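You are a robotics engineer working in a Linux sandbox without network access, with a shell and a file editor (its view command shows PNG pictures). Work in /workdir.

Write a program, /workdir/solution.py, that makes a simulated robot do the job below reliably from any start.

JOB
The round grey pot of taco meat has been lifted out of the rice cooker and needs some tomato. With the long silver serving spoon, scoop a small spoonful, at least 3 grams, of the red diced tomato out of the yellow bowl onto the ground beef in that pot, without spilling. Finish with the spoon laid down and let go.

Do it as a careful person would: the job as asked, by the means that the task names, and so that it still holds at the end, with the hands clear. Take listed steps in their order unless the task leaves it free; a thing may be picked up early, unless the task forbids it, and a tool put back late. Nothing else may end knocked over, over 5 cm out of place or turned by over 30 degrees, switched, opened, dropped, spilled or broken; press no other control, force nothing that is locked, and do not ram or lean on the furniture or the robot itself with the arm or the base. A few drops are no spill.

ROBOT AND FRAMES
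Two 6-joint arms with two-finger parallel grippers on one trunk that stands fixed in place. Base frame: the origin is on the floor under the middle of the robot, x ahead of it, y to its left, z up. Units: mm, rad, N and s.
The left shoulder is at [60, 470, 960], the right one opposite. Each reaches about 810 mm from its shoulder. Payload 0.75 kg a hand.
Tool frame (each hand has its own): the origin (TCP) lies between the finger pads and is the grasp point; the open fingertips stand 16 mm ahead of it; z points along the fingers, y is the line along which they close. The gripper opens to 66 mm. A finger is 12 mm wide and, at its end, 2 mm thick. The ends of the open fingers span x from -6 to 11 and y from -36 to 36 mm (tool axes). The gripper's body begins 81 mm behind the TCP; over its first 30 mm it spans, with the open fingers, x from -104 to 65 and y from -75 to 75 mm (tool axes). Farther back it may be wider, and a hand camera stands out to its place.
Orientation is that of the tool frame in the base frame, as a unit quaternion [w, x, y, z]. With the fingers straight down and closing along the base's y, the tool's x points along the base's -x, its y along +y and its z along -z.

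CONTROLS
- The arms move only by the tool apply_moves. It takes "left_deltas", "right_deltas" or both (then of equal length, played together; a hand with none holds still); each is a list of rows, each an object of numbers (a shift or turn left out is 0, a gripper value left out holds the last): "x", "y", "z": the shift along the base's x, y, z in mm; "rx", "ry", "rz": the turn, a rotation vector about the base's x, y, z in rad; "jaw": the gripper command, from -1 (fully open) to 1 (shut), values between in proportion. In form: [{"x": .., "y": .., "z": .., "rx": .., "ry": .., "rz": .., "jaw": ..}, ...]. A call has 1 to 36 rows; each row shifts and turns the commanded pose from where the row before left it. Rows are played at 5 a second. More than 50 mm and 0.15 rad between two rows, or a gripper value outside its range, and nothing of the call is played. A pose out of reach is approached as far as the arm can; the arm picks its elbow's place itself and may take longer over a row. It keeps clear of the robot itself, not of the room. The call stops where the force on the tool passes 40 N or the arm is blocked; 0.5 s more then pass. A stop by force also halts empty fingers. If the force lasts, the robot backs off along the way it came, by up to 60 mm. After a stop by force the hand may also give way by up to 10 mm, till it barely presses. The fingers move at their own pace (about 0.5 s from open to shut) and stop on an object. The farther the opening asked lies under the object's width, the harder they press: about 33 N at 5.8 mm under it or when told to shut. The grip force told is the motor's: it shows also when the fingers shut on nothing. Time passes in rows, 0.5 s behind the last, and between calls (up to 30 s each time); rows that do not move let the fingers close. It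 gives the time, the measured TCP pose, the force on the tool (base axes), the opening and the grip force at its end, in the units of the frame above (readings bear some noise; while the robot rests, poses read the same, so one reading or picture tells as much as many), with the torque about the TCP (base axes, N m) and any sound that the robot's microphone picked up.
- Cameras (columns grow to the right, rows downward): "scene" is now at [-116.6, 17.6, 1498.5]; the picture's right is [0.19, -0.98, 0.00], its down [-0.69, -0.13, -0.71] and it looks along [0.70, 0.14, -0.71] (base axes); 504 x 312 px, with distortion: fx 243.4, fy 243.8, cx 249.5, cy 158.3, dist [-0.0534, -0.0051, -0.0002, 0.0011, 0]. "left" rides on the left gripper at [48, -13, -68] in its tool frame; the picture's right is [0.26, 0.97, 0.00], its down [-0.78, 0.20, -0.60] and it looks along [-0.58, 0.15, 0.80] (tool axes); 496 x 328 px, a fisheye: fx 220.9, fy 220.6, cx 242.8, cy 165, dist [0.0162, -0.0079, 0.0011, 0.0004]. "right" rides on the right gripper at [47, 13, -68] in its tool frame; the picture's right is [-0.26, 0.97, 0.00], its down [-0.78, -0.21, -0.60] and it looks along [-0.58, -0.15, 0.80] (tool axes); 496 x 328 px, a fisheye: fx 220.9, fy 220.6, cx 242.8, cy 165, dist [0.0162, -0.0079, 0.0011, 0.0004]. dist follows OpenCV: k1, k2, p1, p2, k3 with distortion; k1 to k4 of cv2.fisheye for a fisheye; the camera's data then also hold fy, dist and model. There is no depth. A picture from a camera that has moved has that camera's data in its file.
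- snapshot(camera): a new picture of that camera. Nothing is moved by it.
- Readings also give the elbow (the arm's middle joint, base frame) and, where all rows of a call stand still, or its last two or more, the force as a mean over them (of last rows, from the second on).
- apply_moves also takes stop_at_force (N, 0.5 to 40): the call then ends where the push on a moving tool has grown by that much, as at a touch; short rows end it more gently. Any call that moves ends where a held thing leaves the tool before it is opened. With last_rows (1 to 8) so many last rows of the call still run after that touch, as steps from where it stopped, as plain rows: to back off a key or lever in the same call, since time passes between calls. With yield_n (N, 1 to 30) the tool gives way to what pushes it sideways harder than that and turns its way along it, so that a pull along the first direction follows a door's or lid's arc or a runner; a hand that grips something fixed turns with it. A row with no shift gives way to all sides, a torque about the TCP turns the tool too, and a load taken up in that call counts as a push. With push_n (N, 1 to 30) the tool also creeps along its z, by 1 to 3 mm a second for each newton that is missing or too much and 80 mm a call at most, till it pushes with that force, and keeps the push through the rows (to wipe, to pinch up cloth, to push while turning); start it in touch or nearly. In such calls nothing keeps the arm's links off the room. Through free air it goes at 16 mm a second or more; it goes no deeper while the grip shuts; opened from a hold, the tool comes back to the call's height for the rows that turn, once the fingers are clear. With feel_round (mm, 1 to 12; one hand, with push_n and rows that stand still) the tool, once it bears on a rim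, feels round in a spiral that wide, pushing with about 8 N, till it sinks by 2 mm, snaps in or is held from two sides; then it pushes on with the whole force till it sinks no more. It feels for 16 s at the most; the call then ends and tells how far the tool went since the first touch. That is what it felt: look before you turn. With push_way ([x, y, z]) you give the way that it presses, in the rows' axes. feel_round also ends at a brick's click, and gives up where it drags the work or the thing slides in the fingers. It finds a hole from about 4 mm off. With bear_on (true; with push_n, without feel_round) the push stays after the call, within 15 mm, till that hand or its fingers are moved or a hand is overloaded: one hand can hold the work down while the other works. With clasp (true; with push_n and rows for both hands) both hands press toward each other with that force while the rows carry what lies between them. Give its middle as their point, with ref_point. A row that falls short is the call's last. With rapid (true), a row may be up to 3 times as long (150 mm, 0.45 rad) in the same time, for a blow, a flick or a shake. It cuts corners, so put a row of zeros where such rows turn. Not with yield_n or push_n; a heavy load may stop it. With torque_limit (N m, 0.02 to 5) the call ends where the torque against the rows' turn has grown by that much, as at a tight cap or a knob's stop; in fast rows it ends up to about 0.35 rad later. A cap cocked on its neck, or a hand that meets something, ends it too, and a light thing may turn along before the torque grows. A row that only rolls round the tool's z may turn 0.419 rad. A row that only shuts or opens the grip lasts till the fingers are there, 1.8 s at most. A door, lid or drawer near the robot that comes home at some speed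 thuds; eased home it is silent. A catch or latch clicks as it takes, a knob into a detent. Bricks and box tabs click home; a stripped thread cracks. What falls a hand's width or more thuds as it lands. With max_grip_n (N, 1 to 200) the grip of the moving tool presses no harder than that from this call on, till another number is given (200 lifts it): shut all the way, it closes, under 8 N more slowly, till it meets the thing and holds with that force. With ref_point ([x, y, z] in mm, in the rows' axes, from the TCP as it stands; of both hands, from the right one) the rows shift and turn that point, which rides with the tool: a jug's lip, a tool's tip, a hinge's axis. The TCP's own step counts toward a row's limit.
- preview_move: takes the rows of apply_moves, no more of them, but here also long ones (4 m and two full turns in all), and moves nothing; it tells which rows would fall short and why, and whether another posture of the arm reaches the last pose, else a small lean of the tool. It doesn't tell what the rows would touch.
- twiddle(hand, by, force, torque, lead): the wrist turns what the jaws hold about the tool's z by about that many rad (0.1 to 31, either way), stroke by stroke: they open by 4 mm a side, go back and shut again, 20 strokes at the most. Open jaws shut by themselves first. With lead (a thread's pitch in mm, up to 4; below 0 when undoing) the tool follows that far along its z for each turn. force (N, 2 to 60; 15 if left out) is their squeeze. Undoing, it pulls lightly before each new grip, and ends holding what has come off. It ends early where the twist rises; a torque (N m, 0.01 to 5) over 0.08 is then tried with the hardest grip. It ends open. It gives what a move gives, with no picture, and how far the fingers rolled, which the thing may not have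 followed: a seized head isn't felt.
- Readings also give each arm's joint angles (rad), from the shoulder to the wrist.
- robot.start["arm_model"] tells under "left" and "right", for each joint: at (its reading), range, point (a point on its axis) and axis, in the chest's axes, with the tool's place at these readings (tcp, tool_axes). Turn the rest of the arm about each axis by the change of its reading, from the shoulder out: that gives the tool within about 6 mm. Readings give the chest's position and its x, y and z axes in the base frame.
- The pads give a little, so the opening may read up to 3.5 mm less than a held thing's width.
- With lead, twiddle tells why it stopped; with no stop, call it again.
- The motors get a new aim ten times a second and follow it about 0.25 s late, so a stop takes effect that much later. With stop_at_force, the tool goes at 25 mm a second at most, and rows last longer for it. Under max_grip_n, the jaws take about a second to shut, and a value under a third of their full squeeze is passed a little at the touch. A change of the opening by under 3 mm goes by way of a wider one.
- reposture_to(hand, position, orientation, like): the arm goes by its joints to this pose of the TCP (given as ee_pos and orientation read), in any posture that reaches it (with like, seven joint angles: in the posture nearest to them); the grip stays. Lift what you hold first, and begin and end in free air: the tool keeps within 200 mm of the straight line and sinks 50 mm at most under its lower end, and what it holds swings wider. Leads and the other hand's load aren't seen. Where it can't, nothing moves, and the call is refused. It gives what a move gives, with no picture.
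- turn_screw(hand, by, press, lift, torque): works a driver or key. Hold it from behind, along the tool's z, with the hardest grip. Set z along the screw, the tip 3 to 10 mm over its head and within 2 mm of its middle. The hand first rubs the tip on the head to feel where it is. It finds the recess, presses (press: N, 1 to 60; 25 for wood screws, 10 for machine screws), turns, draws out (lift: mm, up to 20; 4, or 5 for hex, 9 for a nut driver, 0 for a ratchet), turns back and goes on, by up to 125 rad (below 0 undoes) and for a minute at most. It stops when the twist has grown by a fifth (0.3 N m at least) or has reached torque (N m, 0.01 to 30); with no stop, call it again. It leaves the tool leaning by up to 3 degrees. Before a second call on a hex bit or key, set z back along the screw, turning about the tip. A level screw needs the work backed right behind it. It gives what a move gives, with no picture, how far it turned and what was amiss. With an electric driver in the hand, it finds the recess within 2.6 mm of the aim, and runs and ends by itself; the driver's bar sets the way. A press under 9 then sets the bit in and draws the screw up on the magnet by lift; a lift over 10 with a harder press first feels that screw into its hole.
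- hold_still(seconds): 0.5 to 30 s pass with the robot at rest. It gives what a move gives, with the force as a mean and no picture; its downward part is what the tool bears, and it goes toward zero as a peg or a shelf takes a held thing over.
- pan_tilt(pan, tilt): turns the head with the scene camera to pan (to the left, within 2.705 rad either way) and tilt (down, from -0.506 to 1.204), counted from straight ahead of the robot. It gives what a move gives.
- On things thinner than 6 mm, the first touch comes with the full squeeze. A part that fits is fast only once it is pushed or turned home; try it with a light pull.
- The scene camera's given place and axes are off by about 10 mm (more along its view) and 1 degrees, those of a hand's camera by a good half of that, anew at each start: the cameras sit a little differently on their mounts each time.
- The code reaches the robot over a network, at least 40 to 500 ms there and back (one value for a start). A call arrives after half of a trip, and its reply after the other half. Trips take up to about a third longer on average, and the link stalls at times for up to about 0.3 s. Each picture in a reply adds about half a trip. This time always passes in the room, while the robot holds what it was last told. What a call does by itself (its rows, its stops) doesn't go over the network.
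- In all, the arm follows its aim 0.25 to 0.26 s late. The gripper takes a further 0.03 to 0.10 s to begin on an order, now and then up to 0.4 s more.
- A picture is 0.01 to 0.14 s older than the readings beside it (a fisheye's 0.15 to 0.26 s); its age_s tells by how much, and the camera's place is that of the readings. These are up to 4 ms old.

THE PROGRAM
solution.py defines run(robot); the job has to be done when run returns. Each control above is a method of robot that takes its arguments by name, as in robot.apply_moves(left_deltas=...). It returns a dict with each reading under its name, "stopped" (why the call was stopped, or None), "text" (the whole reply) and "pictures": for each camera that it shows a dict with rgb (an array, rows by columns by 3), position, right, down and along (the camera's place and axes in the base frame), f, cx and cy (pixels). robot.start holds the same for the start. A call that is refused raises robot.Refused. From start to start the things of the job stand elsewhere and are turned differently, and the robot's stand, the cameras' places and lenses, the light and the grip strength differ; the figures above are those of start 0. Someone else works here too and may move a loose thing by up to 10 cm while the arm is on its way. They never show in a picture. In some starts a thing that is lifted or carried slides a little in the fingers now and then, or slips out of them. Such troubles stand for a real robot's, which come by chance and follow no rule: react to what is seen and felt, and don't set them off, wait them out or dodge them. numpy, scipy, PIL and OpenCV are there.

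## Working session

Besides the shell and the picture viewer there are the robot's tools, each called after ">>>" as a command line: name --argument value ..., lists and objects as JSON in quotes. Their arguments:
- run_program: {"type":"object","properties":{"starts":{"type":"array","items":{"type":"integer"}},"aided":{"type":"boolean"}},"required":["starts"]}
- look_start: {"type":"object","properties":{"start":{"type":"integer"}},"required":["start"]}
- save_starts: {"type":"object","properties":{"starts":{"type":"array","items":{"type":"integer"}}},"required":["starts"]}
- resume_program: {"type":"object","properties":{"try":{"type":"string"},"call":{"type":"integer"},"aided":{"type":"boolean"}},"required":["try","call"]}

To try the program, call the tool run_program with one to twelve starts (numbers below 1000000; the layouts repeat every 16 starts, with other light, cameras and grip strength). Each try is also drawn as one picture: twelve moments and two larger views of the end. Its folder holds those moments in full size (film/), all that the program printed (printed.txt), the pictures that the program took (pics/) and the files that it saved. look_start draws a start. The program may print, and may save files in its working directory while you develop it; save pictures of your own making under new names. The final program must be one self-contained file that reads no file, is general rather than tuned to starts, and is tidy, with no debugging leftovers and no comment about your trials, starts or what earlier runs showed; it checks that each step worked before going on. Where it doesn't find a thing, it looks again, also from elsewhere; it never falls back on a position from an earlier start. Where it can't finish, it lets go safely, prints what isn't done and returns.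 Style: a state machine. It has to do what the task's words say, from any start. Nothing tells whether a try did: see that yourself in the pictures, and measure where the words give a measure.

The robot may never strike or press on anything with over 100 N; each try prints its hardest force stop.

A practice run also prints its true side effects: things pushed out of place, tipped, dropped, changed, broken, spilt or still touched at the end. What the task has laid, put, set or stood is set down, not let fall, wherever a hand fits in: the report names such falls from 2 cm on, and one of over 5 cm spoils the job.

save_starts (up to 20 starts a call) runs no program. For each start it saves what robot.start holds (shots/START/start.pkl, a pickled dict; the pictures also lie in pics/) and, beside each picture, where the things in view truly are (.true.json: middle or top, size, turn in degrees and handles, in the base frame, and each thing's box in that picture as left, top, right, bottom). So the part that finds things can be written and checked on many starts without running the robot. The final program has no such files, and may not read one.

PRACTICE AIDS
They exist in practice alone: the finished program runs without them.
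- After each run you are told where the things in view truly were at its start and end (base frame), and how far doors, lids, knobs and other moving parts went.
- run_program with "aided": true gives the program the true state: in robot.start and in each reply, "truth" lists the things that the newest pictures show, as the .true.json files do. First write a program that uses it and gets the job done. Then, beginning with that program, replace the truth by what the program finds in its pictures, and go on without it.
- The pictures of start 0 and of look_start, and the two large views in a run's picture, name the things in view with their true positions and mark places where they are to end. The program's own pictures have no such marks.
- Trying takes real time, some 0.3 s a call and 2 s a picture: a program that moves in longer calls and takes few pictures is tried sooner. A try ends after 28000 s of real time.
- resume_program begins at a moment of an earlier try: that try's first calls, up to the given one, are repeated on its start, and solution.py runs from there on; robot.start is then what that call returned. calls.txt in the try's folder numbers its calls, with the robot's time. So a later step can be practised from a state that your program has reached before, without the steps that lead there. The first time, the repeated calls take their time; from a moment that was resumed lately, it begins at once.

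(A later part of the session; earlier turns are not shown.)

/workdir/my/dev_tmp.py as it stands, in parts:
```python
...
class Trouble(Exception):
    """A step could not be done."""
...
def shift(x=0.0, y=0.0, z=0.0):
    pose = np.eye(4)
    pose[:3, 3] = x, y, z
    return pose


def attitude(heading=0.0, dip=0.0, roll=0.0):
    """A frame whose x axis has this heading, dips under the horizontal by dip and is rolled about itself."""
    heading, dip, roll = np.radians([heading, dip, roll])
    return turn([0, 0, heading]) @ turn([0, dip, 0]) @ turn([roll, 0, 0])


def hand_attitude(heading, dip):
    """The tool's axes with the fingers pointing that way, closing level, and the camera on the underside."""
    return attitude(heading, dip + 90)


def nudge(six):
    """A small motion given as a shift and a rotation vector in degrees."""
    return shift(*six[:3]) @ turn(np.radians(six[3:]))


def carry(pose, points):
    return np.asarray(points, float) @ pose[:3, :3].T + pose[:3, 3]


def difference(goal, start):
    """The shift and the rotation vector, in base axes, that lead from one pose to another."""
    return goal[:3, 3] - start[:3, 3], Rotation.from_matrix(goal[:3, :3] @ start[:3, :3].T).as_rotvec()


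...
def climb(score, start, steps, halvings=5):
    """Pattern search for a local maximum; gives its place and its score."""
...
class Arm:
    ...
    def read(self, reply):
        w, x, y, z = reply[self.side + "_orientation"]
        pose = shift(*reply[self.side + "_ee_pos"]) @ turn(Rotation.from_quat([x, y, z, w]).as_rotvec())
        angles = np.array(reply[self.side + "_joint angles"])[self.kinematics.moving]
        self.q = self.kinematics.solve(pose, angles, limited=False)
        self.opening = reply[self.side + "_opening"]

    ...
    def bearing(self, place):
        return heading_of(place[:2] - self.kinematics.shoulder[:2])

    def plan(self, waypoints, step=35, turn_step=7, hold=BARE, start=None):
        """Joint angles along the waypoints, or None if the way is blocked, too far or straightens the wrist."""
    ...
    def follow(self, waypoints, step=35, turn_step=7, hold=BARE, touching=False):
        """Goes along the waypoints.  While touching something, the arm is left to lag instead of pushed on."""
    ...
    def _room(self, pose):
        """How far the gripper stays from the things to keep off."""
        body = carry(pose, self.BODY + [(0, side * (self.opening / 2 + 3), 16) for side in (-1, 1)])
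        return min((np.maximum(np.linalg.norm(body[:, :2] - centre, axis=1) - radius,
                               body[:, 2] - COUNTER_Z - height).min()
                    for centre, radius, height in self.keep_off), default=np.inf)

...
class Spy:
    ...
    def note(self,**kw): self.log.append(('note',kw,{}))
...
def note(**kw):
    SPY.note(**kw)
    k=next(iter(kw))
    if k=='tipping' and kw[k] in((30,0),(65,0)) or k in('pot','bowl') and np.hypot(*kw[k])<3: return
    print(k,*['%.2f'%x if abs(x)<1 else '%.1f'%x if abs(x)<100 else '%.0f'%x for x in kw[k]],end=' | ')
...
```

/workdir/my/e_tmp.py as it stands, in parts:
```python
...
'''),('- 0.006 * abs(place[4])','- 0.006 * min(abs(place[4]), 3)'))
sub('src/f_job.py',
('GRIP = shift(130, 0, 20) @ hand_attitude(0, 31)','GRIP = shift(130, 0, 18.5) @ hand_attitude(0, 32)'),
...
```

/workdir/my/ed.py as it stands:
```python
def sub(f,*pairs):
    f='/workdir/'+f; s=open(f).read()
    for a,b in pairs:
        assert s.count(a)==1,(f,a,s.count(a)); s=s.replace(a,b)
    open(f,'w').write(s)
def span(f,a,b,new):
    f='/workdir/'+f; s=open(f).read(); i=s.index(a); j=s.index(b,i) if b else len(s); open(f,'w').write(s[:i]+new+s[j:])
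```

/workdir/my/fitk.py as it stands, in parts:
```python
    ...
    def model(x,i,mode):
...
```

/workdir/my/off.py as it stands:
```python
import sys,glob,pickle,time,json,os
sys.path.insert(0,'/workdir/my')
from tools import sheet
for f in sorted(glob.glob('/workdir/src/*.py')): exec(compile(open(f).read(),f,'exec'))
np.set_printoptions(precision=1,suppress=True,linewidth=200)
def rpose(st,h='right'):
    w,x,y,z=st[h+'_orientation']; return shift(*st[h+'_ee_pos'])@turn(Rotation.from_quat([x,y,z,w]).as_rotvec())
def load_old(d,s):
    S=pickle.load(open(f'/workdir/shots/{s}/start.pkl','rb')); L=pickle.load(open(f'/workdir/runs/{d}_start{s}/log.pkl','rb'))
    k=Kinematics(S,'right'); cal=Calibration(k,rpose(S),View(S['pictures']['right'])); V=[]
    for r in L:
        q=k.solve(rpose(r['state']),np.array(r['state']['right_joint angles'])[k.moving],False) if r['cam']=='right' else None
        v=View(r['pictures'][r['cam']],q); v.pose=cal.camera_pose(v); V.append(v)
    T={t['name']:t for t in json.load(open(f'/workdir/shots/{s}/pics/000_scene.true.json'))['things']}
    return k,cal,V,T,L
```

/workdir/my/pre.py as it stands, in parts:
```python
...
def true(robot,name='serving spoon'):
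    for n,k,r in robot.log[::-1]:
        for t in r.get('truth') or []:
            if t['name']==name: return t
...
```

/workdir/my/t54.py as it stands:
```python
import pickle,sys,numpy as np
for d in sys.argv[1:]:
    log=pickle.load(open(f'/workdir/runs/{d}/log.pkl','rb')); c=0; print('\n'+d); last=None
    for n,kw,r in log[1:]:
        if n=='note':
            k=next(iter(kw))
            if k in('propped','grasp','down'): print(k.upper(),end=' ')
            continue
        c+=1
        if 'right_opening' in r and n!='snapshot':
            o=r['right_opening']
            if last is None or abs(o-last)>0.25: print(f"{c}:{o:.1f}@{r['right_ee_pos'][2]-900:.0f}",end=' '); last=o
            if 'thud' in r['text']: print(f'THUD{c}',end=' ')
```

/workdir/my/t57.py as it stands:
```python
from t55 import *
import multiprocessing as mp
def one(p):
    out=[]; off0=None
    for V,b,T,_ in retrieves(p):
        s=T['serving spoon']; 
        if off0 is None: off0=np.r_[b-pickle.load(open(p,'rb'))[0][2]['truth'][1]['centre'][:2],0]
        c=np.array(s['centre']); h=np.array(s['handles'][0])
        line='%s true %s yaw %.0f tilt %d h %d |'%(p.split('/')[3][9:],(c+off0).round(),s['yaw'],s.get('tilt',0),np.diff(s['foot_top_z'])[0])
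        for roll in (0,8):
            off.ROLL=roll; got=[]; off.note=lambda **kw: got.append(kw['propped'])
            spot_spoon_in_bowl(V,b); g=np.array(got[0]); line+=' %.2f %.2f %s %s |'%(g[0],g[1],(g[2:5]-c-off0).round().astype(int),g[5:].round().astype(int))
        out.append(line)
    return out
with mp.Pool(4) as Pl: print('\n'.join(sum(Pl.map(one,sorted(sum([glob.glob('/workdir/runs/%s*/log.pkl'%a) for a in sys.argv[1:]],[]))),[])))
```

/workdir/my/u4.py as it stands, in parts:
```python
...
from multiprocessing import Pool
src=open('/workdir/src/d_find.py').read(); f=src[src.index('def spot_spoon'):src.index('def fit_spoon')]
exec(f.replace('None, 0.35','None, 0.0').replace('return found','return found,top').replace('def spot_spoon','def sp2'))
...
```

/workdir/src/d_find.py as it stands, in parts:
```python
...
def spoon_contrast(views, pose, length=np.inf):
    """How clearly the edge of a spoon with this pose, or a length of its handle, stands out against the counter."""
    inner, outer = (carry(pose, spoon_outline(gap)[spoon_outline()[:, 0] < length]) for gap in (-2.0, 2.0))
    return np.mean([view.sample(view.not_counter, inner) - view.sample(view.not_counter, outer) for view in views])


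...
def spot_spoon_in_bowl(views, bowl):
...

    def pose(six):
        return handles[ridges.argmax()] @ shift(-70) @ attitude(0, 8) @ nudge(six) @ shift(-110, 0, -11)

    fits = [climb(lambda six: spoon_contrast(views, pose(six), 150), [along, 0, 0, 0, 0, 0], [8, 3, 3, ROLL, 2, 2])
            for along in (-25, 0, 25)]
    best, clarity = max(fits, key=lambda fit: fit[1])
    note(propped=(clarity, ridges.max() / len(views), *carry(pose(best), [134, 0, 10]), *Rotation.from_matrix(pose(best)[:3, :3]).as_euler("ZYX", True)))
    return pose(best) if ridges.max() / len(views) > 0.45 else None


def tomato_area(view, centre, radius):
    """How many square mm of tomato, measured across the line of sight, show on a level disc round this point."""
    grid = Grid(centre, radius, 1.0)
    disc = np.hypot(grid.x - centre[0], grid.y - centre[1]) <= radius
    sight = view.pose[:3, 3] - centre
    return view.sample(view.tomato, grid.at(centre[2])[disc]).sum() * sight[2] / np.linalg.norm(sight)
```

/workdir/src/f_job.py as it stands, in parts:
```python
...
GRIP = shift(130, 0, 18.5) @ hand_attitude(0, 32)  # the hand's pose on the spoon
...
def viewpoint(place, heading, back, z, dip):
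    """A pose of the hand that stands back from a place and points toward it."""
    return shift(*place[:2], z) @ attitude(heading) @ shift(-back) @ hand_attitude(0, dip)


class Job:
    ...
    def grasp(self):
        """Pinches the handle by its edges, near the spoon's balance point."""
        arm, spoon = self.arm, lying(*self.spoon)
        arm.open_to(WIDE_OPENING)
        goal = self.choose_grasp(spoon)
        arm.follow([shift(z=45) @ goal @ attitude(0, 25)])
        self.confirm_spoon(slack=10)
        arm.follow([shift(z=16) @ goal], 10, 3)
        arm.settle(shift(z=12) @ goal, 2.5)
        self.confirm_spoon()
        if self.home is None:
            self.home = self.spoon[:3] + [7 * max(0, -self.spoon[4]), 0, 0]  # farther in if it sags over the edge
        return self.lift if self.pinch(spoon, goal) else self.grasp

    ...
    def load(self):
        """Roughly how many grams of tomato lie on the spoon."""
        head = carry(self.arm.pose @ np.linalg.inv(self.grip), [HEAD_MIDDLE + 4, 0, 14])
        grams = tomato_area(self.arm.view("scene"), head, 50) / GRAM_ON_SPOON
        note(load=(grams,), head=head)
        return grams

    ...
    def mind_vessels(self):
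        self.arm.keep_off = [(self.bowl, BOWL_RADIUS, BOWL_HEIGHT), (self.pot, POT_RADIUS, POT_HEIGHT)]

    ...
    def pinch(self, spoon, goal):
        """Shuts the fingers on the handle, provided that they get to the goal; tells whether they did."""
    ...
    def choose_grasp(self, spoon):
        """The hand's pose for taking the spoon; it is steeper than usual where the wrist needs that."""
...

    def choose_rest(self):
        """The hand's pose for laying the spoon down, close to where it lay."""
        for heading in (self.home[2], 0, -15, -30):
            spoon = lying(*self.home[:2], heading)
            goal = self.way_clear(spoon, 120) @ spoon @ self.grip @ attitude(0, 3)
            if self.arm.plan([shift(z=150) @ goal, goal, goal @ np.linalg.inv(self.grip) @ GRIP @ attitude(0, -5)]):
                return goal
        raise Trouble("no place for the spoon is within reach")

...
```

```bash
cd /workdir/my && python - <<'EOF'
from ed import *
span('src/d_find.py','''    def pose(six):''','def tomato_area(','''    def pose(six):
        return handles[ridges.argmax()] @ shift(-65) @ attitude(0, 8) @ nudge(six) @ shift(-110, 0, -11)

    best = climb(lambda six: spoon_contrast(views, pose(six), 150), np.zeros(6), [4, 3, 3, 0, 2, 2])[0]
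    note(propped=(spoon_contrast(views, pose(best), 150), ridges.max() / len(views), *carry(pose(best), [134, 0, 10]), *Rotation.from_matrix(pose(best)[:3, :3]).as_euler("ZYX", True)))
    return pose(best) if ridges.max() / len(views) > 0.45 else None


''')
EOF
sed -i 's/for roll in (0,8)/for roll in (0,)/' t57.py; python t57.py 038; cd .. && ./mk.sh my/inj5.py
```

```text
256 true [ 557. -254.  947.] yaw 55 tilt 5 h 43 | 0.55 0.74 [-1 -2  1] [55  7  0] |
256 true [ 593. -274.  960.] yaw 78 tilt 20 h 111 | 0.50 0.74 [ 5  6 -9] [74 25  0] |
256 true [422. -80. 909.] yaw -2 tilt 17 h 40 | 0.10 0.12 [128 -60  38] [-28  -8   0] |
257 true [ 470. -256.  950.] yaw 56 tilt 8 h 59 | 0.69 0.88 [ 0 -1  0] [55 10  0] |
257 true [ 500. -266.  960.] yaw 87 tilt 19 h 110 | 0.56 0.76 [ 2 -3 -3] [85 22  1] |
258 true [ 481. -222.  944.] yaw 28 tilt 0 h 22 | 0.35 0.66 [15  7  0] [30  2  0] |
260 true [ 524. -268.  949.] yaw 20 tilt 6 h 48 | 0.51 0.74 [13  5  0] [21  6  0] |
260 true [ 620. -329.  951.] yaw 91 tilt 10 h 67 | 0.44 0.56 [ 3 -1 -4] [87 14  0] |
261 true [ 614. -280.  949.] yaw 83 tilt 6 h 51 | 0.52 0.63 [ 1 -1 -1] [79 12  0] |
261 true [ 470. -136.  911.] yaw 19 tilt 0 h 22 | 0.20 0.19 [56 11 20] [  9 -10  -3] |
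262 true [ 560. -320.  948.] yaw 85 tilt 6 h 49 | 0.54 0.67 [1 0 0] [84  9  0] |
262 true [ 378. -194.  910.] yaw 11 tilt 17 h 37 | 0.28 0.32 [67  5 15] [ 8 -4 -1] |
262 true [ 372. -212.  909.] yaw 2 tilt 11 h 35 | 0.29 0.35 [57 -4 14] [ 0 -5  0] |
1127 solution.py
```

>>> run_program --starts '[258,263,264,267,268,271]' --aided true

```text
start 258: the program ran to its end; ended at 263 s after 186 calls; force stops 0; side effects: none; picture: runs/041_start258/film.png
truly, at the start (base frame, mm): serving spoon middle [390.0, -143.0, 910.0], turned 0.0 degrees; tomato bowl middle [570.0, -180.0, 926.0], turned -90.0 degrees; inner pot middle [545.0, 43.0, 962.0], turned 5.0 degrees
truly, at the end (base frame, mm): serving spoon middle [575.0, -281.0, 953.0], turned 94.0 degrees; tomato bowl middle [570.0, -180.0, 926.0], turned -90.0 degrees; inner pot middle [545.0, 43.0, 962.0], turned 5.0 degrees; small bowl middle [620.0, 445.0, 920.0], turned -90.0 degrees; taco shell middle [652.0, 573.0, 932.0], turned 4.0 degrees
truly, parts that move: linen drawer slides from 0 (shut) to 340 (open) mm: 0 at the start, 0 to 0 on the way, 0 at the end; packet drawer slides from 0 (shut) to 340 (open) mm: 0 at the start, 0 to 0 on the way, 0 at the end; lid release button slides from 0 (shut) to 4 (open) mm: -0 at the start, -0 to -0 on the way, -0 at the end; rice cooker lid turns from 0 (shut) to 91 (open) degrees: 91 at the start, 91 to 91 on the way, 91 at the end; cook button slides from 0 (shut) to 2 (open) mm: -0 at the start, -0 to -0 on the way, -0 at the end; warm button slides from 0 (shut) to 2 (open) mm: -0 at the start, -0 to -0 on the way, -0 at the end; utensil drawer slides from 0 (shut) to 340 (open) mm: 0 at the start, 0 to 0 on the way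, 0 at the end; black air fryer heat dial turns from 0 (shut) to 240 (open) degrees: 0 at the start, 0 to 0 on the way, 0 at the end
survey 0.60 0.42 -2.0 0.75 1.0 -0.12 | confirm -0.49 1.1 0.42 | confirm -11.0 0.03 0.29 | grasp 0.02 1.3 0.56 | 
DROP swing
approach_bowl: the spoon has slipped out of the fingers
TRUE [([485.0, -235.0, 951.0], 27.0), ([570.0, -180.0, 926.0], -90.0)] [ 569.5 -167.5] | propped 0.55 0.79 492 -221 953 28.3 9.4 0.04 | steeper 6.0 0.00 | grasp 0.09 -0.52 -1.2 | load 0.00 | down 1.5 -0.42 2.9 | survey 0.47 0.43 -2.0 0.25 1.8 -0.38 | confirm -1.2 0.76 0.44 | confirm -3.3 -0.71 0.34 | grasp 0.39 0.36 0.10 | 
DROP dip
approach_bowl: the spoon has slipped out of the fingers
TRUE [([575.0, -281.0, 953.0], 94.0), ([570.0, -180.0, 926.0], -90.0)] [ 568.2 -168.2] | propped 0.48 0.71 580 -254 947 92.3 13.5 -0.35 | retrieve: the spoon is out of reach
TRUE [([575.0, -281.0, 953.0], 94.0), ([570.0, -180.0, 926.0], -90.0)] [ 568.2 -168.2] | propped 0.50 0.70 579 -254 948 90.7 15.7 -0.07 | retrieve: the spoon is out of reach
TRUE [([575.0, -281.0, 953.0], 94.0), ([570.0, -180.0, 926.0], -90.0)] [ 568.2 -168.2] | propped 0.48 0.71 579 -258 948 92.6 13.2 -0.30 | retrieve: the spoon is out of reach
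TRUE [([575.0, -281.0, 953.0], 94.0), ([570.0, -180.0, 926.0], -90.0)] [ 568.2 -168.2] | propped 0.47 0.70 578 -270 951 91.1 16.2 0.03 | retrieve: the spoon is out of reach
Not done: a spoonful of tomato is not seen on the beef.
Not done: the spoon is not seen laid down on the counter.

start 263: the program ran to its end; ended at 390 s after 236 calls; force stops 0; side effects: serving spoon tipped; serving spoon on the floor; serving spoon was dropped, not set down; picture: runs/041_start263/film.png
truly, at the start (base frame, mm): serving spoon middle [340.0, -143.0, 910.0], turned 0.0 degrees; tomato bowl middle [520.0, -180.0, 926.0], turned -90.0 degrees; inner pot middle [506.0, 5.0, 962.0], turned 93.0 degrees; small bowl middle [570.0, 445.0, 920.0], turned -90.0 degrees; taco shell middle [602.0, 573.0, 932.0], turned 4.0 degrees; taco shell middle [602.0, 645.0, 932.0], turned 1.0 degrees; taco platter middle [602.0, 645.0, 907.0], turned -89.0 degrees; taco shell middle [602.0, 717.0, 932.0], turned -2.0 degrees; utensil drawer middle [446.0, 406.0, 742.0], slid to 0.0 (shut 0.0, open 340.0); measuring jug middle [772.0, 492.0, 973.0], turned 110.0 degrees; cook button middle [710.0, -121.0, 963.0], slid to -0.0 (shut 0.0, open 2.0); linen drawer middle [446.0, -16.0, 742.0], slid to 0.0 (shut 0.0, open 340.0); potato wedge bag middle [708.0, 221.0, 920.0]
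truly, at the end (base frame, mm): tomato bowl middle [521.0, -179.0, 926.0], turned -92.0 degrees; inner pot middle [506.0, 5.0, 962.0], turned 93.0 degrees; black air fryer plug middle [540.0, -638.0, 1062.0], turned -180.0 degrees; small bowl middle [570.0, 445.0, 920.0], turned -90.0 degrees; taco shell middle [602.0, 573.0, 932.0], turned 4.0 degrees; cooking spoon middle [655.0, -365.0, 915.0], turned 68.0 degrees; utensil drawer middle [446.0, 406.0, 742.0], slid to 0.0 (shut 0.0, open 340.0); packet drawer middle [446.0, -439.0, 742.0], slid to 0.0 (shut 0.0, open 340.0); taco shell middle [602.0, 645.0, 932.0], turned 1.0 degrees
truly, parts that move: utensil drawer slides from 0 (shut) to 340 (open) mm: 0 at the start, 0 to 0 on the way, 0 at the end; cook button slides from 0 (shut) to 2 (open) mm: -0 at the start, -0 to -0 on the way, -0 at the end; linen drawer slides from 0 (shut) to 340 (open) mm: 0 at the start, 0 to 0 on the way, -0 at the end; packet drawer slides from 0 (shut) to 340 (open) mm: 0 at the start, 0 to 0 on the way, 0 at the end; lid release button slides from 0 (shut) to 4 (open) mm: -0 at the start, -0 to -0 on the way, -0 at the end; warm button slides from 0 (shut) to 2 (open) mm: -0 at the start, -0 to -0 on the way, -0 at the end; rice cooker lid turns from 0 (shut) to 91 (open) degrees: 91 at the start, 91 to 91 on the way, 91 at the end; black air fryer heat dial turns from 0 (shut) to 240 (open) degrees: 0 at the start, 0 to 0 on the way, 0 at the end
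survey 0.34 0.46 -1.8 -0.25 0.50 -0.50 | confirm -2.2 -0.21 0.40 | confirm 2.7 -1.9 0.29 | grasp 1.0 0.69 0.67 | lift: the right arm stopped: stopped in row 11 (right hand): the held thing left the tool; the commanded pose is now the measured one
TRUE [([331.0, -128.0, 909.0], 1.0), ([520.0, -180.0, 926.0], -90.0)] [ 520.2 -176.2] | propped 0.19 0.26 412 -133 930 -3.6 -6.6 -0.52 | survey 0.26 0.44 -2.2 -0.50 3.2 -0.75 | confirm -2.0 0.83 0.41 | confirm 7.2 -0.79 0.34 | grasp -0.64 -0.63 -0.42 | 
DROP half
approach_bowl: the spoon has slipped out of the fingers
TRUE [([476.0, -271.0, 938.0], 59.0), ([521.0, -179.0, 926.0], -91.0)] [ 520.5 -177.2] | propped 0.45 0.81 478 -269 935 60.8 -11.0 -0.60 | grasp -1.5 -0.05 -0.71 | load 0.00 | lay_down: the right arm stopped: stopped in row 11 (right hand): the held thing left the tool; the commanded pose is now the measured one
TRUE [([301.0, 70.0, 10.0], -91.0), ([521.0, -179.0, 926.0], -92.0)] [ 520.5 -177.2] | propped 0.05 0.11 467 -102 950 -61.6 4.9 -0.23 | find: the spoon is not to be seen
TRUE [([521.0, -179.0, 926.0], -92.0)] [ 520.5 -177.2] | propped 0.06 0.11 448 -80.6 952 -61.6 9.4 -0.29 | find: the spoon is not to be seen
TRUE [([521.0, -179.0, 926.0], -92.0)] [ 520.5 -177.2] | propped 0.05 0.11 459 -93.2 937 -65.9 -5.0 0.23 | find: the spoon is not to be seen
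Not done: a spoonful of tomato is not seen on the beef.
Not done: the spoon is not seen laid down on the counter.

start 264: the program ran to its end; ended at 373 s after 208 calls; force stops 0; side effects: serving spoon was dropped, not set down; picture: runs/041_start264/film.png
truly, at the start (base frame, mm): serving spoon middle [340.0, -143.0, 910.0], turned 0.0 degrees; tomato bowl middle [520.0, -180.0, 926.0], turned -90.0 degrees; inner pot middle [507.0, 12.0, 962.0], turned 179.0 degrees; lid release button middle [685.0, 30.0, 1028.0], slid to -0.0 (shut 0.0, open 4.0); linen drawer middle [446.0, -16.0, 742.0], slid to 0.0 (shut 0.0, open 340.0)
truly, at the end (base frame, mm): serving spoon middle [340.0, -118.0, 910.0], turned 0.0 degrees; tomato bowl middle [520.0, -179.0, 926.0], turned -90.0 degrees; inner pot middle [507.0, 12.0, 962.0], turned 179.0 degrees; black air fryer plug middle [540.0, -638.0, 1062.0], turned -180.0 degrees; small bowl middle [570.0, 445.0, 920.0], turned -90.0 degrees; cooking spoon middle [655.0, -365.0, 915.0], turned 68.0 degrees; taco shell middle [602.0, 573.0, 932.0], turned 4.0 degrees; packet drawer middle [446.0, -439.0, 742.0], slid to 0.0 (shut 0.0, open 340.0); utensil drawer middle [446.0, 406.0, 742.0], slid to 0.0 (shut 0.0, open 340.0)
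truly, parts that move: lid release button slides from 0 (shut) to 4 (open) mm: -0 at the start, -0 to -0 on the way, -0 at the end; linen drawer slides from 0 (shut) to 340 (open) mm: 0 at the start, 0 to 0 on the way, 0 at the end; utensil drawer slides from 0 (shut) to 340 (open) mm: 0 at the start, 0 to 0 on the way, 0 at the end; packet drawer slides from 0 (shut) to 340 (open) mm: 0 at the start, 0 to 0 on the way, 0 at the end; cook button slides from 0 (shut) to 2 (open) mm: -0 at the start, -0 to -0 on the way, -0 at the end; warm button slides from 0 (shut) to 2 (open) mm: -0 at the start, -0 to -0 on the way, -0 at the end; rice cooker lid turns from 0 (shut) to 91 (open) degrees: 91 at the start, 91 to 91 on the way, 91 at the end; black air fryer heat dial turns from 0 (shut) to 240 (open) degrees: 0 at the start, 0 to 0 on the way, 0 at the end
survey 0.56 0.48 -2.0 0.75 3.0 0.00 | confirm -4.7 0.96 0.47 | confirm 0.73 -1.0 0.36 | grasp -1.1 0.14 0.13 | 
DROP hover
approach_bowl: the spoon has slipped out of the fingers
TRUE [([519.0, -278.0, 949.0], 96.0), ([520.0, -180.0, 926.0], -90.0)] [ 518.5 -175.2] | propped 0.55 0.77 522 -273 946 92.7 12.7 -0.60 | grasp 0.09 0.30 -0.41 | load 0.01 | down 0.50 -1.0 0.37 | survey 0.47 0.45 -2.0 0.75 -0.50 0.00 | confirm -3.0 0.73 0.47 | confirm 20.7 -2.2 0.41 | grasp -0.19 -0.19 -0.88 | 
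DROP early
approach_bowl: the spoon has slipped out of the fingers
TRUE [([350.0, -126.0, 911.0], 1.0), ([520.0, -180.0, 926.0], -90.0)] [ 518.2 -175.8] | propped 0.19 0.33 435 -128 930 -4.5 -7.7 -0.85 | survey 0.45 0.42 -2.2 1.0 -11.2 0.38 | confirm -1.2 -0.19 0.40 | confirm -1.5 -0.43 0.28 | grasp -0.15 1.5 0.34 | load 11.6 | load 0.00 | down 1.3 -0.42 3.6 | served 3.7 5.8 | Done: 5.8 g of tomato or more is on the beef, and the spoon lies on the counter.

start 267: the program ran to its end; ended at 313 s after 208 calls; force stops 0; side effects: serving spoon was dropped, not set down; picture: runs/041_start267/film.png
truly, at the start (base frame, mm): serving spoon middle [440.0, -193.0, 910.0], turned 0.0 degrees; tomato bowl middle [620.0, -230.0, 926.0], turned -90.0 degrees; inner pot middle [602.0, 6.0, 962.0], turned -84.0 degrees
truly, at the end (base frame, mm): serving spoon middle [442.0, -167.0, 910.0], turned 0.0 degrees; tomato bowl middle [619.0, -229.0, 926.0], turned -89.0 degrees; inner pot middle [602.0, 6.0, 962.0], turned -84.0 degrees; small bowl middle [670.0, 395.0, 920.0], turned -90.0 degrees; black air fryer plug middle [640.0, -688.0, 1062.0], turned -180.0 degrees
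truly, parts that move: linen drawer slides from 0 (shut) to 340 (open) mm: 0 at the start, 0 to 0 on the way, 0 at the end; packet drawer slides from 0 (shut) to 340 (open) mm: 0 at the start, 0 to 0 on the way, 0 at the end; lid release button slides from 0 (shut) to 4 (open) mm: -0 at the start, -0 to -0 on the way, -0 at the end; rice cooker lid turns from 0 (shut) to 91 (open) degrees: 91 at the start, 91 to 91 on the way, 91 at the end; cook button slides from 0 (shut) to 2 (open) mm: -0 at the start, -0 to -0 on the way, -0 at the end; warm button slides from 0 (shut) to 2 (open) mm: -0 at the start, -0 to -0 on the way, -0 at the end; black air fryer heat dial turns from 0 (shut) to 240 (open) degrees: 0 at the start, 0 to 0 on the way, 0 at the end
survey 0.56 0.44 -2.8 0.50 1.5 -0.38 | confirm -2.0 1.3 0.45 | confirm -4.0 0.03 0.33 | grasp -0.51 0.25 0.66 | 
DROP hover
approach_bowl: the spoon has slipped out of the fingers
TRUE [([610.0, -319.0, 947.0], 81.0), ([620.0, -230.0, 926.0], -90.0)] [ 612.2 -231.8] | propped 0.59 0.74 603 -324 945 79.4 7.7 0.05 | grasp -1.3 -0.05 0.12 | load 0.00 | down -1.2 3.4 3.5 | survey 0.44 0.45 -2.5 0.25 4.5 -0.12 | confirm -2.6 0.80 0.45 | confirm 7.0 -0.07 0.38 | grasp 0.24 -0.39 0.59 | 
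DROP early
approach_bowl: the spoon has slipped out of the fingers
TRUE [([451.0, -175.0, 911.0], 1.0), ([620.0, -230.0, 926.0], -89.0)] [ 611.2 -233.2] | propped 0.17 0.33 521 -189 935 -6.5 -8.9 -0.49 | survey 0.45 0.41 -3.5 0.25 -12.5 0.00 | confirm -0.48 1.2 0.36 | confirm -0.50 0.01 0.28 | grasp -0.41 0.23 -0.38 | load 10.2 | load 0.00 | down 0.64 -0.80 2.6 | served 6.5 6.2 | Done: 6.5 g of tomato or more is on the beef, and the spoon lies on the counter.

start 268: the program ran to its end; ended at 140 s after 104 calls; force stops 0; side effects: none; picture: runs/041_start268/film.png
truly, at the start (base frame, mm): serving spoon middle [440.0, -143.0, 910.0], turned 0.0 degrees; tomato bowl middle [620.0, -180.0, 926.0], turned -90.0 degrees; inner pot middle [598.0, 48.0, 962.0], turned -173.0 degrees; small bowl middle [670.0, 445.0, 920.0], turned -90.0 degrees; taco shell middle [702.0, 573.0, 932.0], turned 4.0 degrees; taco shell middle [702.0, 645.0, 932.0], turned 1.0 degrees; taco platter middle [702.0, 645.0, 907.0], turned -89.0 degrees; utensil drawer middle [546.0, 406.0, 742.0], slid to 0.0 (shut 0.0, open 340.0); taco shell middle [702.0, 717.0, 932.0], turned -2.0 degrees
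truly, at the end (base frame, mm): serving spoon middle [617.0, -267.0, 946.0], turned 87.0 degrees; tomato bowl middle [620.0, -180.0, 926.0], turned -90.0 degrees; inner pot middle [598.0, 48.0, 962.0], turned -173.0 degrees; small bowl middle [670.0, 445.0, 920.0], turned -90.0 degrees
truly, parts that move: utensil drawer slides from 0 (shut) to 340 (open) mm: 0 at the start, 0 to 0 on the way, 0 at the end; packet drawer slides from 0 (shut) to 340 (open) mm: 0 at the start, 0 to 0 on the way, 0 at the end; linen drawer slides from 0 (shut) to 340 (open) mm: 0 at the start, 0 to 0 on the way, 0 at the end; warm button slides from 0 (shut) to 2 (open) mm: -0 at the start, -0 to -0 on the way, -0 at the end; lid release button slides from 0 (shut) to 4 (open) mm: -0 at the start, -0 to -0 on the way, -0 at the end; cook button slides from 0 (shut) to 2 (open) mm: -0 at the start, -0 to -0 on the way, -0 at the end; black air fryer heat dial turns from 0 (shut) to 240 (open) degrees: 0 at the start, 0 to 0 on the way, 0 at the end; rice cooker lid turns from 0 (shut) to 91 (open) degrees: 91 at the start, 91 to 91 on the way, 91 at the end
survey 0.48 0.43 -3.2 0.00 1.2 0.00 | confirm -2.0 0.62 0.40 | confirm 3.0 1.5 0.30 | grasp -0.78 0.85 -0.59 | 
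DROP hover
approach_bowl: the spoon has slipped out of the fingers
TRUE [([617.0, -267.0, 946.0], 87.0), ([620.0, -180.0, 926.0], -90.0)] [ 616.5 -187.8] | propped 0.53 0.69 615 -275 943 83.3 8.2 -0.42 | retrieve: the spoon is out of reach
TRUE [([617.0, -267.0, 946.0], 87.0), ([620.0, -180.0, 926.0], -90.0)] [ 616.5 -187.8] | propped 0.53 0.69 614 -275 944 84.5 7.4 -0.27 | retrieve: the spoon is out of reach
TRUE [([617.0, -267.0, 946.0], 87.0), ([620.0, -180.0, 926.0], -90.0)] [ 616.5 -187.8] | propped 0.53 0.71 615 -276 943 83.6 8.0 -0.39 | retrieve: the spoon is out of reach
TRUE [([617.0, -267.0, 946.0], 87.0), ([620.0, -180.0, 926.0], -90.0)] [ 616.5 -187.8] | propped 0.52 0.70 614 -276 945 84.6 7.1 -0.25 | retrieve: the spoon is out of reach
Not done: a spoonful of tomato is not seen on the beef.
Not done: the spoon is not seen laid down on the counter.

start 271: the program ran to its end; ended at 377 s after 221 calls; force stops 0; side effects: serving spoon was dropped, not set down; picture: runs/041_start271/film.png
truly, at the start (base frame, mm): serving spoon middle [390.0, -193.0, 910.0], turned 0.0 degrees; tomato bowl middle [570.0, -230.0, 926.0], turned -90.0 degrees; inner pot middle [561.0, -33.0, 962.0], turned 2.0 degrees
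truly, at the end (base frame, mm): serving spoon middle [389.0, -162.0, 910.0], turned 0.0 degrees; tomato bowl middle [570.0, -230.0, 926.0], turned -90.0 degrees; inner pot middle [561.0, -33.0, 962.0], turned 2.0 degrees; small bowl middle [620.0, 395.0, 920.0], turned -90.0 degrees; taco shell middle [652.0, 523.0, 932.0], turned 4.0 degrees
truly, parts that move: packet drawer slides from 0 (shut) to 340 (open) mm: 0 at the start, 0 to 0 on the way, 0 at the end; linen drawer slides from 0 (shut) to 340 (open) mm: 0 at the start, 0 to 0 on the way, 0 at the end; lid release button slides from 0 (shut) to 4 (open) mm: -0 at the start, -0 to -0 on the way, -0 at the end; cook button slides from 0 (shut) to 2 (open) mm: -0 at the start, -0 to -0 on the way, -0 at the end; warm button slides from 0 (shut) to 2 (open) mm: -0 at the start, -0 to -0 on the way, -0 at the end; black air fryer heat dial turns from 0 (shut) to 240 (open) degrees: 0 at the start, 0 to 0 on the way, 0 at the end; rice cooker lid turns from 0 (shut) to 91 (open) degrees: 91 at the start, 91 to 91 on the way, 91 at the end; utensil drawer slides from 0 (shut) to 340 (open) mm: 0 at the start, 0 to 0 on the way, 0 at the end
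survey 0.40 0.46 -1.5 -0.50 2.5 -0.25 | confirm -0.23 1.3 0.38 | confirm -4.7 -0.27 0.39 | grasp -0.13 0.61 0.81 | 
DROP hover
approach_bowl: the spoon has slipped out of the fingers
TRUE [([558.0, -332.0, 937.0], 84.0), ([570.0, -230.0, 926.0], -90.0)] [ 572.  -221.5] | propped 0.50 0.67 563 -323 935 83.1 -5.4 -0.23 | grasp -0.32 -0.44 -0.57 | load 0.00 | down -0.88 0.29 0.76 | TRUE [([392.0, -166.0, 911.0], 28.0), ([570.0, -230.0, 926.0], -90.0)] [ 572.  -221.5] | propped 0.04 0.10 508 -153 934 -16.3 -9.0 0.18 | survey 0.33 0.41 -1.0 -0.75 -0.75 0.00 | confirm -3.7 1.5 0.39 | confirm -3.3 1.5 0.38 | grasp 0.05 -0.65 0.29 | 
DROP early
approach_bowl: the spoon has slipped out of the fingers
TRUE [([407.0, -190.0, 911.0], 28.0), ([570.0, -230.0, 926.0], -90.0)] [ 571.  -224.5] | propped 0.07 0.12 502 -150 948 -60.3 10.5 -0.43 | survey 0.35 0.42 -0.75 -0.50 -11.8 0.88 | confirm -0.43 0.37 0.36 | confirm 0.66 0.61 0.33 | grasp 0.03 0.83 0.71 | load 7.2 | load 0.00 | down 0.38 1.9 2.1 | served 2.9 4.9 | Done: 4.9 g of tomato or more is on the beef, and the spoon lies on the counter.
```

```bash
cd /workdir/my; python t54.py 041_start263 041_start271 041_start264 041_start267; cat > t58.py <<'EOF'
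from off import *
def trace(d,c0,c1):
    log=pickle.load(open(f'/workdir/runs/{d}/log.pkl','rb')); c=0
    class R: pass
    r=R(); r.start=log[0][2]; a=Arm(r,'right')
    for n,kw,rep in log[1:]:
        if n=='note':
            if 'survey' in kw: a.model.errors=kw['errors']
            continue
        c+=1
        if c0<=c<=c1 and n!='snapshot':
            a.read(rep); s=[t for t in rep.get('truth',[]) if t['name']=='serving spoon']
            sp=a.pose@np.linalg.inv(GRIP)
            print(c,len(kw.get('right_deltas',[])),a.opening,'exp',carry(sp,[134,0,10]).round(),Rotation.from_matrix(sp[:3,:3]).as_euler('ZYX',True).round(),'q',np.round(a.q[2:],2).tolist(),[(t['centre'],t.get('yaw'),t.get('tilt')) for t in s],rep['right_wrist_force'])
if __name__=='__main__': trace(sys.argv[1],int(sys.argv[2]),int(sys.argv[3]))
EOF
```

```text
041_start263
1:66.0@230 28:30.0@89 GRASP 39:8.7@17 40:0.0@76 42:30.0@75 PROPPED GRASP 93:8.8@15 98:19.9@189 THUD98 100:0.0@223 103:30.0@224 PROPPED GRASP 121:8.2@41 122:9.4@164 125:0.0@155 THUD126 127:30.0@157 PROPPED PROPPED PROPPED 
041_start271
1:66.0@230 28:30.0@92 GRASP 38:8.6@19 42:20.5@169 THUD42 44:0.0@201 47:30.0@202 PROPPED GRASP 65:7.6@48 66:8.2@169 69:7.9@78 74:0.0@18 DOWN 76:29.7@19 77:30.0@109 PROPPED GRASP 126:8.6@24 131:19.8@156 THUD131 133:0.0@188 136:30.0@189 PROPPED GRASP 185:8.6@25 202:8.2@182 DOWN 211:30.4@24 
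041_start264
1:65.9@230 28:30.1@90 GRASP 38:9.0@21 42:19.8@163 44:0.0@194 47:30.1@195 PROPPED GRASP 66:7.4@54 DOWN 74:30.4@20 GRASP 113:9.0@19 118:19.8@164 120:0.0@191 123:30.1@192 PROPPED GRASP 172:8.6@22 180:9.0@72 181:8.6@65 186:9.0@170 189:8.6@189 DOWN 198:29.4@26 
041_start267
1:66.1@230 28:30.0@89 GRASP 38:9.0@14 42:19.9@167 44:0.0@197 47:30.0@197 PROPPED GRASP 66:9.2@56 DOWN 75:30.2@19 GRASP 113:9.0@14 114:8.7@151 115:9.0@221 118:19.9@159 120:0.0@189 123:30.0@190 PROPPED GRASP 172:9.0@16 DOWN 198:30.0@18 
```

```bash
cd /workdir/my && python t58.py 041_start263 117 126; echo; python t58.py 041_start271 61 76
```

```text
117 5 30.0 exp [ 472. -275.  975.] [60. 15.  0.] q [1.94, 0.83, 0.78, -1.32] [([476.0, -271.0, 938.0], 60.0, 7)] [3.4, -0.1, 6.0]
118 9 30.0 exp [ 479. -269.  950.] [ 61. -11.  -0.] q [2.18, 1.77, 0.89, -2.29] [([476.0, -270.0, 936.0], 60.0, 10)] [2.3, 1.6, 6.7]
119 3 30.0 exp [ 477. -270.  941.] [ 61. -11.  -0.] q [2.2, 1.78, 0.9, -2.33] [([476.0, -270.0, 936.0], 60.0, 10)] [3.2, 0.3, 7.1]
120 2 30.0 exp [ 477. -271.  934.] [ 61. -11.  -1.] q [2.2, 1.8, 0.89, -2.37] [([476.0, -270.0, 935.0], 60.0, 11)] [4.1, 0.7, 5.6]
121 3 8.2 exp [ 477. -271.  934.] [ 61. -11.  -1.] q [2.21, 1.81, 0.9, -2.38] [([476.0, -270.0, 936.0], 60.0, 10)] [2.5, -0.1, 7.3]
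122 11 9.4 exp [ 478. -270. 1058.] [ 61. -10.  -1.] q [2.03, 1.43, 0.87, -1.8] [([476.0, -273.0, 1046.0], 62.0, 17)] [0.4, -0.2, -10.2]
124 8 9.3 exp [ 461. -215. 1102.] [33. 13. -1.] q [1.7, 0.02, 0.77, -0.0] [([457.0, -221.0, 1092.0], 35.0, 41)] [-12.9, -8.2, -9.5]
125 14 0.0 exp [ 343. -120. 1050.] [ 1.  1. -3.] q [1.79, -1.06, 1.18, 1.63] [([154.0, -22.0, 838.0], 53.0, 25)] [0.0, 0.6, -9.6]
126 0 0.0 exp [ 343. -119. 1051.] [ 1.  1. -3.] q [1.79, -1.05, 1.18, 1.63] [([301.0, 70.0, 10.0], -91.0, 179)] [-0.9, 1.2, -8.9]

61 8 30.0 exp [ 557. -331.  971.] [83. 19.  1.] q [1.3, 0.72, 1.36, -1.59] [([558.0, -332.0, 937.0], 84.0, 8)] [-20.3, -0.2, -4.8]
62 9 30.0 exp [ 564. -322.  951.] [83. -5. -0.] q [1.46, 1.2, 1.35, -1.99] [([558.0, -332.0, 937.0], 84.0, 8)] [4.2, 0.8, 5.2]
63 3 30.0 exp [ 563. -322.  940.] [83. -6. -0.] q [1.47, 1.2, 1.35, -2.02] [([558.0, -332.0, 937.0], 84.0, 8)] [4.1, -0.6, 5.0]
64 2 30.0 exp [ 563. -323.  934.] [83. -6. -0.] q [1.47, 1.2, 1.35, -2.03] [([558.0, -332.0, 937.0], 84.0, 8)] [4.2, 0.2, 6.0]
65 3 7.6 exp [ 564. -324.  933.] [83. -5. -0.] q [1.47, 1.2, 1.34, -2.03] [([560.0, -333.0, 936.0], 84.0, 9)] [6.7, -1.5, 5.3]
66 11 8.2 exp [ 567. -325. 1056.] [83. -5.  0.] q [1.25, 1.13, 1.5, -1.7] [([561.0, -336.0, 1060.0], 86.0, 19)] [-3.2, 0.8, -9.9]
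68 12 8.2 exp [ 483. -261. 1111.] [26. 14. -2.] q [1.68, -0.01, 0.82, -0.01] [([478.0, -267.0, 1114.0], 29.0, 35)] [0.5, -1.0, -13.0]
69 13 7.9 exp [ 392. -160.  971.] [ 1.  0. -1.] q [2.04, -1.26, 0.93, 1.9] [([389.0, -166.0, 972.0], 4.0, 25)] [2.0, 2.7, 6.0]
70 5 7.9 exp [ 395. -160.  928.] [ 1.  0. -0.] q [2.08, -1.38, 0.88, 2.08] [([393.0, -166.0, 929.0], 2.0, 21)] [-0.7, 4.0, 7.6]
71 2 7.9 exp [ 396. -159.  927.] [ 1. -0.  0.] q [2.09, -1.41, 0.88, 2.11] [([395.0, -165.0, 928.0], 2.0, 20)] [-1.2, 3.2, 11.5]
72 2 7.9 exp [ 396. -160.  926.] [ 2. -0. -0.] q [2.09, -1.41, 0.88, 2.1] [([394.0, -165.0, 927.0], 3.0, 20)] [-0.9, -0.4, 13.6]
73 2 7.9 exp [ 396. -160.  925.] [ 2.  0. -0.] q [2.09, -1.4, 0.88, 2.1] [([394.0, -165.0, 927.0], 3.0, 20)] [-0.8, -5.3, 14.2]
74 2 0.0 exp [ 391. -162.  910.] [-0.  3.  1.] q [2.09, -1.35, 0.86, 2.11] [([390.0, -164.0, 922.0], 7.0, 92)] [1.7, 0.5, 13.3]
75 2 0.0 exp [ 393. -159.  910.] [1. 1. 0.] q [2.09, -1.42, 0.87, 2.15] [([391.0, -161.0, 922.0], 8.0, 91)] [0.3, 1.8, 13.7]
76 3 29.7 exp [ 394. -161.  910.] [1. 1. 0.] q [2.1, -1.42, 0.88, 2.16] [([392.0, -166.0, 911.0], 28.0, 1)] [-0.3, 0.8, 11.0]
```

```bash
cd /workdir && cat > solution.py <<'EOF'
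def run(robot):
    r=robot.start
    print(r['right_opening'],r['right_ee_pos'],r['stopped'],r['text'][-300:])
    for c in('scene','right'):
        r=robot.snapshot(camera=c)
        print([t for t in r['truth'] if t['name']=='serving spoon'])
EOF
```

```text
(no output)
```

>>> resume_program --try "037_start2008" --call 125 --aided true

```text
start 2008: the program ran to its end; ended at 171 s after 2 calls; force stops 0; side effects: none; picture: runs/042_start2008/film.png
truly, at the start (base frame, mm): serving spoon middle [340.0, -143.0, 910.0], turned 0.0 degrees; tomato bowl middle [520.0, -180.0, 926.0], turned -90.0 degrees; inner pot middle [507.0, 12.0, 962.0], turned 179.0 degrees; lid release button middle [685.0, 30.0, 1028.0], slid to -0.0 (shut 0.0, open 4.0); linen drawer middle [446.0, -16.0, 742.0], slid to 0.0 (shut 0.0, open 340.0); cook button middle [710.0, -121.0, 963.0], slid to -0.0 (shut 0.0, open 2.0)
truly, at the end (base frame, mm): serving spoon middle [459.0, -249.0, 944.0], turned 37.0 degrees; tomato bowl middle [520.0, -180.0, 926.0], turned -89.0 degrees; inner pot middle [507.0, 12.0, 962.0], turned 179.0 degrees; cook button middle [710.0, -121.0, 963.0], slid to -0.0 (shut 0.0, open 2.0); cooking spoon middle [655.0, -365.0, 915.0], turned 68.0 degrees; warm button middle [743.0, -137.0, 963.0], slid to -0.0 (shut 0.0, open 2.0); lid release button middle [685.0, 30.0, 1028.0], slid to -0.0 (shut 0.0, open 4.0); small bowl middle [570.0, 445.0, 920.0], turned -90.0 degrees; rice cooker middle [780.0, -36.0, 982.0], turned -125.0 degrees; taco shell middle [602.0, 573.0, 932.0], turned 4.0 degrees; utensil drawer middle [446.0, 406.0, 742.0], slid to 0.0 (shut 0.0, open 340.0); linen drawer middle [446.0, -16.0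, 742.0], slid to 0.0 (shut 0.0, open 340.0); packet drawer middle [446.0, -439.0, 742.0], slid to 0.0 (shut 0.0, open 340.0); rice cooker lid middle [885.0, -108.0, 1166.0], turned to 91.0 degrees (shut 0.0, open 91.0); taco shell middle [602.0, 645.0, 932.0], turned 1.0 degrees
truly, parts that move: lid release button slides from 0 (shut) to 4 (open) mm: -0 at the start, -0 to -0 on the way, -0 at the end; linen drawer slides from 0 (shut) to 340 (open) mm: 0 at the start, 0 to 0 on the way, 0 at the end; cook button slides from 0 (shut) to 2 (open) mm: -0 at the start, -0 to -0 on the way, -0 at the end; utensil drawer slides from 0 (shut) to 340 (open) mm: 0 at the start, 0 to 0 on the way, 0 at the end; packet drawer slides from 0 (shut) to 340 (open) mm: 0 at the start, 0 to 0 on the way, 0 at the end; rice cooker lid turns from 0 (shut) to 91 (open) degrees: 91 at the start, 91 to 91 on the way, 91 at the end; black air fryer heat dial turns from 0 (shut) to 240 (open) degrees: 0 at the start, 0 to 0 on the way, 0 at the end; warm button slides from 0 (shut) to 2 (open) mm: -0 at the start, -0 to -0 on the way, -0 at the end
0.0 [460.2, -219.5, 1114.6] None 
right_joint angles: [0.555, -0.086, 0.0, 1.674, 0.016, 0.789, 0.035]
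right_elbow: [89.0, -451.8, 1263.9]
right joints allow a turn about the tool's z of: [2.967, -2.967]
chest position: [0.2, -0.0, 959.9]
chest axes: [[1.0, 0.0, 0.0], [0.0, 1.0, 0.0], [0.0, 0.0, 1.0]]
head pan, tilt: [-0.148, 0.75]
[{'name': 'serving spoon', 'centre': [460.0, -250.0, 947.0], 'size': [268.0, 57.0, 21.0], 'yaw': 36.0, 'tilt': 11, 'foot_top_z': [923.0, 971.0], 'handles': [[430.0, -272.0, 949.0]]}]
[{'name': 'serving spoon', 'centre': [459.0, -249.0, 945.0], 'size': [268.0, 57.0, 21.0], 'yaw': 38.0, 'tilt': 2, 'foot_top_z': [931.0, 959.0], 'handles': [[429.0, -272.0, 945.0]]}]
```

```bash
cd /workdir/my; cat > k11.py <<'EOF'
from off import *
class R: pass
for s in (0,2,4,1):
    r=R(); r.start=pickle.load(open(f'/workdir/shots/{s}/start.pkl','rb'))
    T={t['name']:np.array(t['centre'][:2],float) for t in json.load(open(f'/workdir/shots/{s}/pics/000_scene.true.json'))['things'] if 'centre' in t}
    j=Job(r); j.bowl=T['tomato bowl']; j.pot=T['inner pot']; j.mind_vessels(); a=j.arm
    a.q=a.plan([shift(300,-400,TRAVEL_Z)@hand_attitude(0,90)])[-1]
    b=a.bearing(j.bowl); print(s,j.bowl,round(b))
    a.q=a.plan([viewpoint(j.bowl,b+5,170,1110,72)])[-1]
    for dip in (0,10,20):
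      line=''
      for hd in (70,80,90,100):
        sp=shift(*j.bowl,950)@attitude(hd)@shift(-57)@attitude(0,dip)@shift(-175,0,-20)
        pose=sp@GRIP
        f=lambda w: (lambda p: '%.2f/%.2f'%(min(q[2] for q in p),max(q[4] for q in p)) if p else '   ---   ')(a.plan(w))
        line+='| %d %s %s %s r%.0f'%(hd,f([shift(z=45)@pose@attitude(0,25)]),f([shift(z=45)@pose,pose]),f([shift(z=110)@pose]),a._room(pose))
      print(' ',dip,line)
EOF
python k11.py
```

```text
0 [ 620. -180.] 27
  0 | 70 1.17/1.35 1.33/1.30 1.30/1.32 r38| 80 0.92/1.39 1.19/1.32 1.04/1.36 r38| 90    ---    0.81/1.51    ---    r38| 100    ---       ---       ---    r38
  10 | 70 0.98/1.39 1.31/1.31 1.18/1.34 r40| 80 0.71/1.55 1.08/1.34 0.87/1.44 r40| 90    ---    0.68/1.56    ---    r40| 100    ---       ---       ---    r40
  20 | 70 0.71/1.60 1.19/1.35 0.97/1.38 r40| 80    ---    0.93/1.38 0.62/1.59 r40| 90    ---       ---       ---    r40| 100    ---       ---       ---    r40
2 [ 570. -180.] 30
  0 | 70 1.45/1.30 1.52/1.26 1.49/1.28 r38| 80 1.27/1.32 1.49/1.28 1.36/1.30 r38| 90 1.03/1.45 1.21/1.41 1.06/1.51 r38| 100 0.68/1.67 0.84/1.64    ---    r38
  10 | 70 1.30/1.34 1.51/1.27 1.45/1.30 r40| 80 1.13/1.38 1.39/1.29 1.23/1.34 r40| 90 0.90/1.53 1.13/1.42 0.93/1.56 r40| 100    ---    0.76/1.66    ---    r40
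  20 | 70 1.11/1.43 1.47/1.29 1.29/1.33 r40| 80 0.96/1.53 1.28/1.32 1.07/1.43 r40| 90 0.74/1.66 1.03/1.46 0.76/1.65 r40| 100    ---    0.65/1.70    ---    r40
4 [ 620. -230.] 23
  0 | 70 1.21/1.33 1.41/1.29 1.34/1.32 r38| 80 0.97/1.42 1.19/1.34 1.04/1.44 r38| 90    ---    0.81/1.58    ---    r38| 100    ---       ---       ---    r38
  10 | 70 1.05/1.38 1.36/1.31 1.20/1.34 r40| 80 0.80/1.54 1.10/1.36 0.89/1.51 r40| 90    ---    0.70/1.62    ---    r40| 100    ---       ---       ---    r40
  20 | 70 0.84/1.57 1.23/1.33 1.02/1.40 r40| 80    ---    0.97/1.43 0.68/1.63 r40| 90    ---       ---       ---    r40| 100    ---       ---       ---    r40
1 [ 520. -180.] 32
  0 | 70 1.65/1.28 1.68/1.24 1.65/1.27 r38| 80 1.53/1.30 1.66/1.26 1.61/1.29 r38| 90 1.35/1.33 1.50/1.35 1.37/1.44 r38| 100 1.12/1.50 1.23/1.54 1.08/1.65 r38
  10 | 70 1.54/1.30 1.67/1.25 1.63/1.28 r40| 80 1.41/1.33 1.64/1.27 1.49/1.30 r40| 90 1.25/1.40 1.43/1.33 1.27/1.46 r40| 100 1.04/1.54 1.17/1.53 0.98/1.67 r40
  20 | 70 1.39/1.35 1.65/1.27 1.52/1.30 r40| 80 1.27/1.41 1.54/1.29 1.36/1.35 r40| 90 1.13/1.50 1.34/1.35 1.15/1.52 r40| 100 0.96/1.61 1.10/1.54 0.87/1.71 r40
```

```bash
cd /workdir/my && python - <<'EOF'
from ed import *
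sub('src/f_job.py',
('''        goal = self.choose_grasp(spoon)
        arm.follow([shift(z=45) @ goal @ attitude(0, 25)])
        arm.follow([shift(z=16) @ goal], 10, 3)
        if not self.pinch(spoon, goal):
''','''        entry, goal, spoon = self.choose_retrieval(spoon)
        arm.follow([shift(z=60) @ entry])
        arm.follow([shift(z=5) @ entry], 8)
        if not self.pinch(spoon, goal):
'''),
('''    def choose_rest(self):''','''    def choose_retrieval(self, spoon):
        """The hand's poses for meeting the handle and for pinching it, and the spoon's pose by then.

        In between, the open fingers draw the handle round the bowl as far as it takes to bring it within reach.
        """
        for drawn, steeper in product((0, 10, 20, 30), (0, 8, 16)):
            within_reach = shift(*self.bowl) @ attitude(-drawn) @ shift(*-self.bowl) @ spoon
            goal = within_reach @ GRIP @ attitude(0, steeper)
            entry = shift(*difference(spoon @ GRIP, goal)[0]) @ goal
            if self.arm.plan([shift(z=60) @ entry, entry, goal, shift(z=135) @ goal]):
                note(drawn=(drawn, steeper))
                return entry, goal, within_reach
        raise Trouble("the spoon is out of reach")

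    def choose_rest(self):'''))
EOF
sed -i "s/cases=\[\['swing','dip'\].*/cases=[['dip'],['stroke'],['hover']][int(T['inner pot'][1]+200.5)%3]/" inj5.py; cd .. && ./mk.sh my/inj5.py
```

```text
1141 solution.py
```

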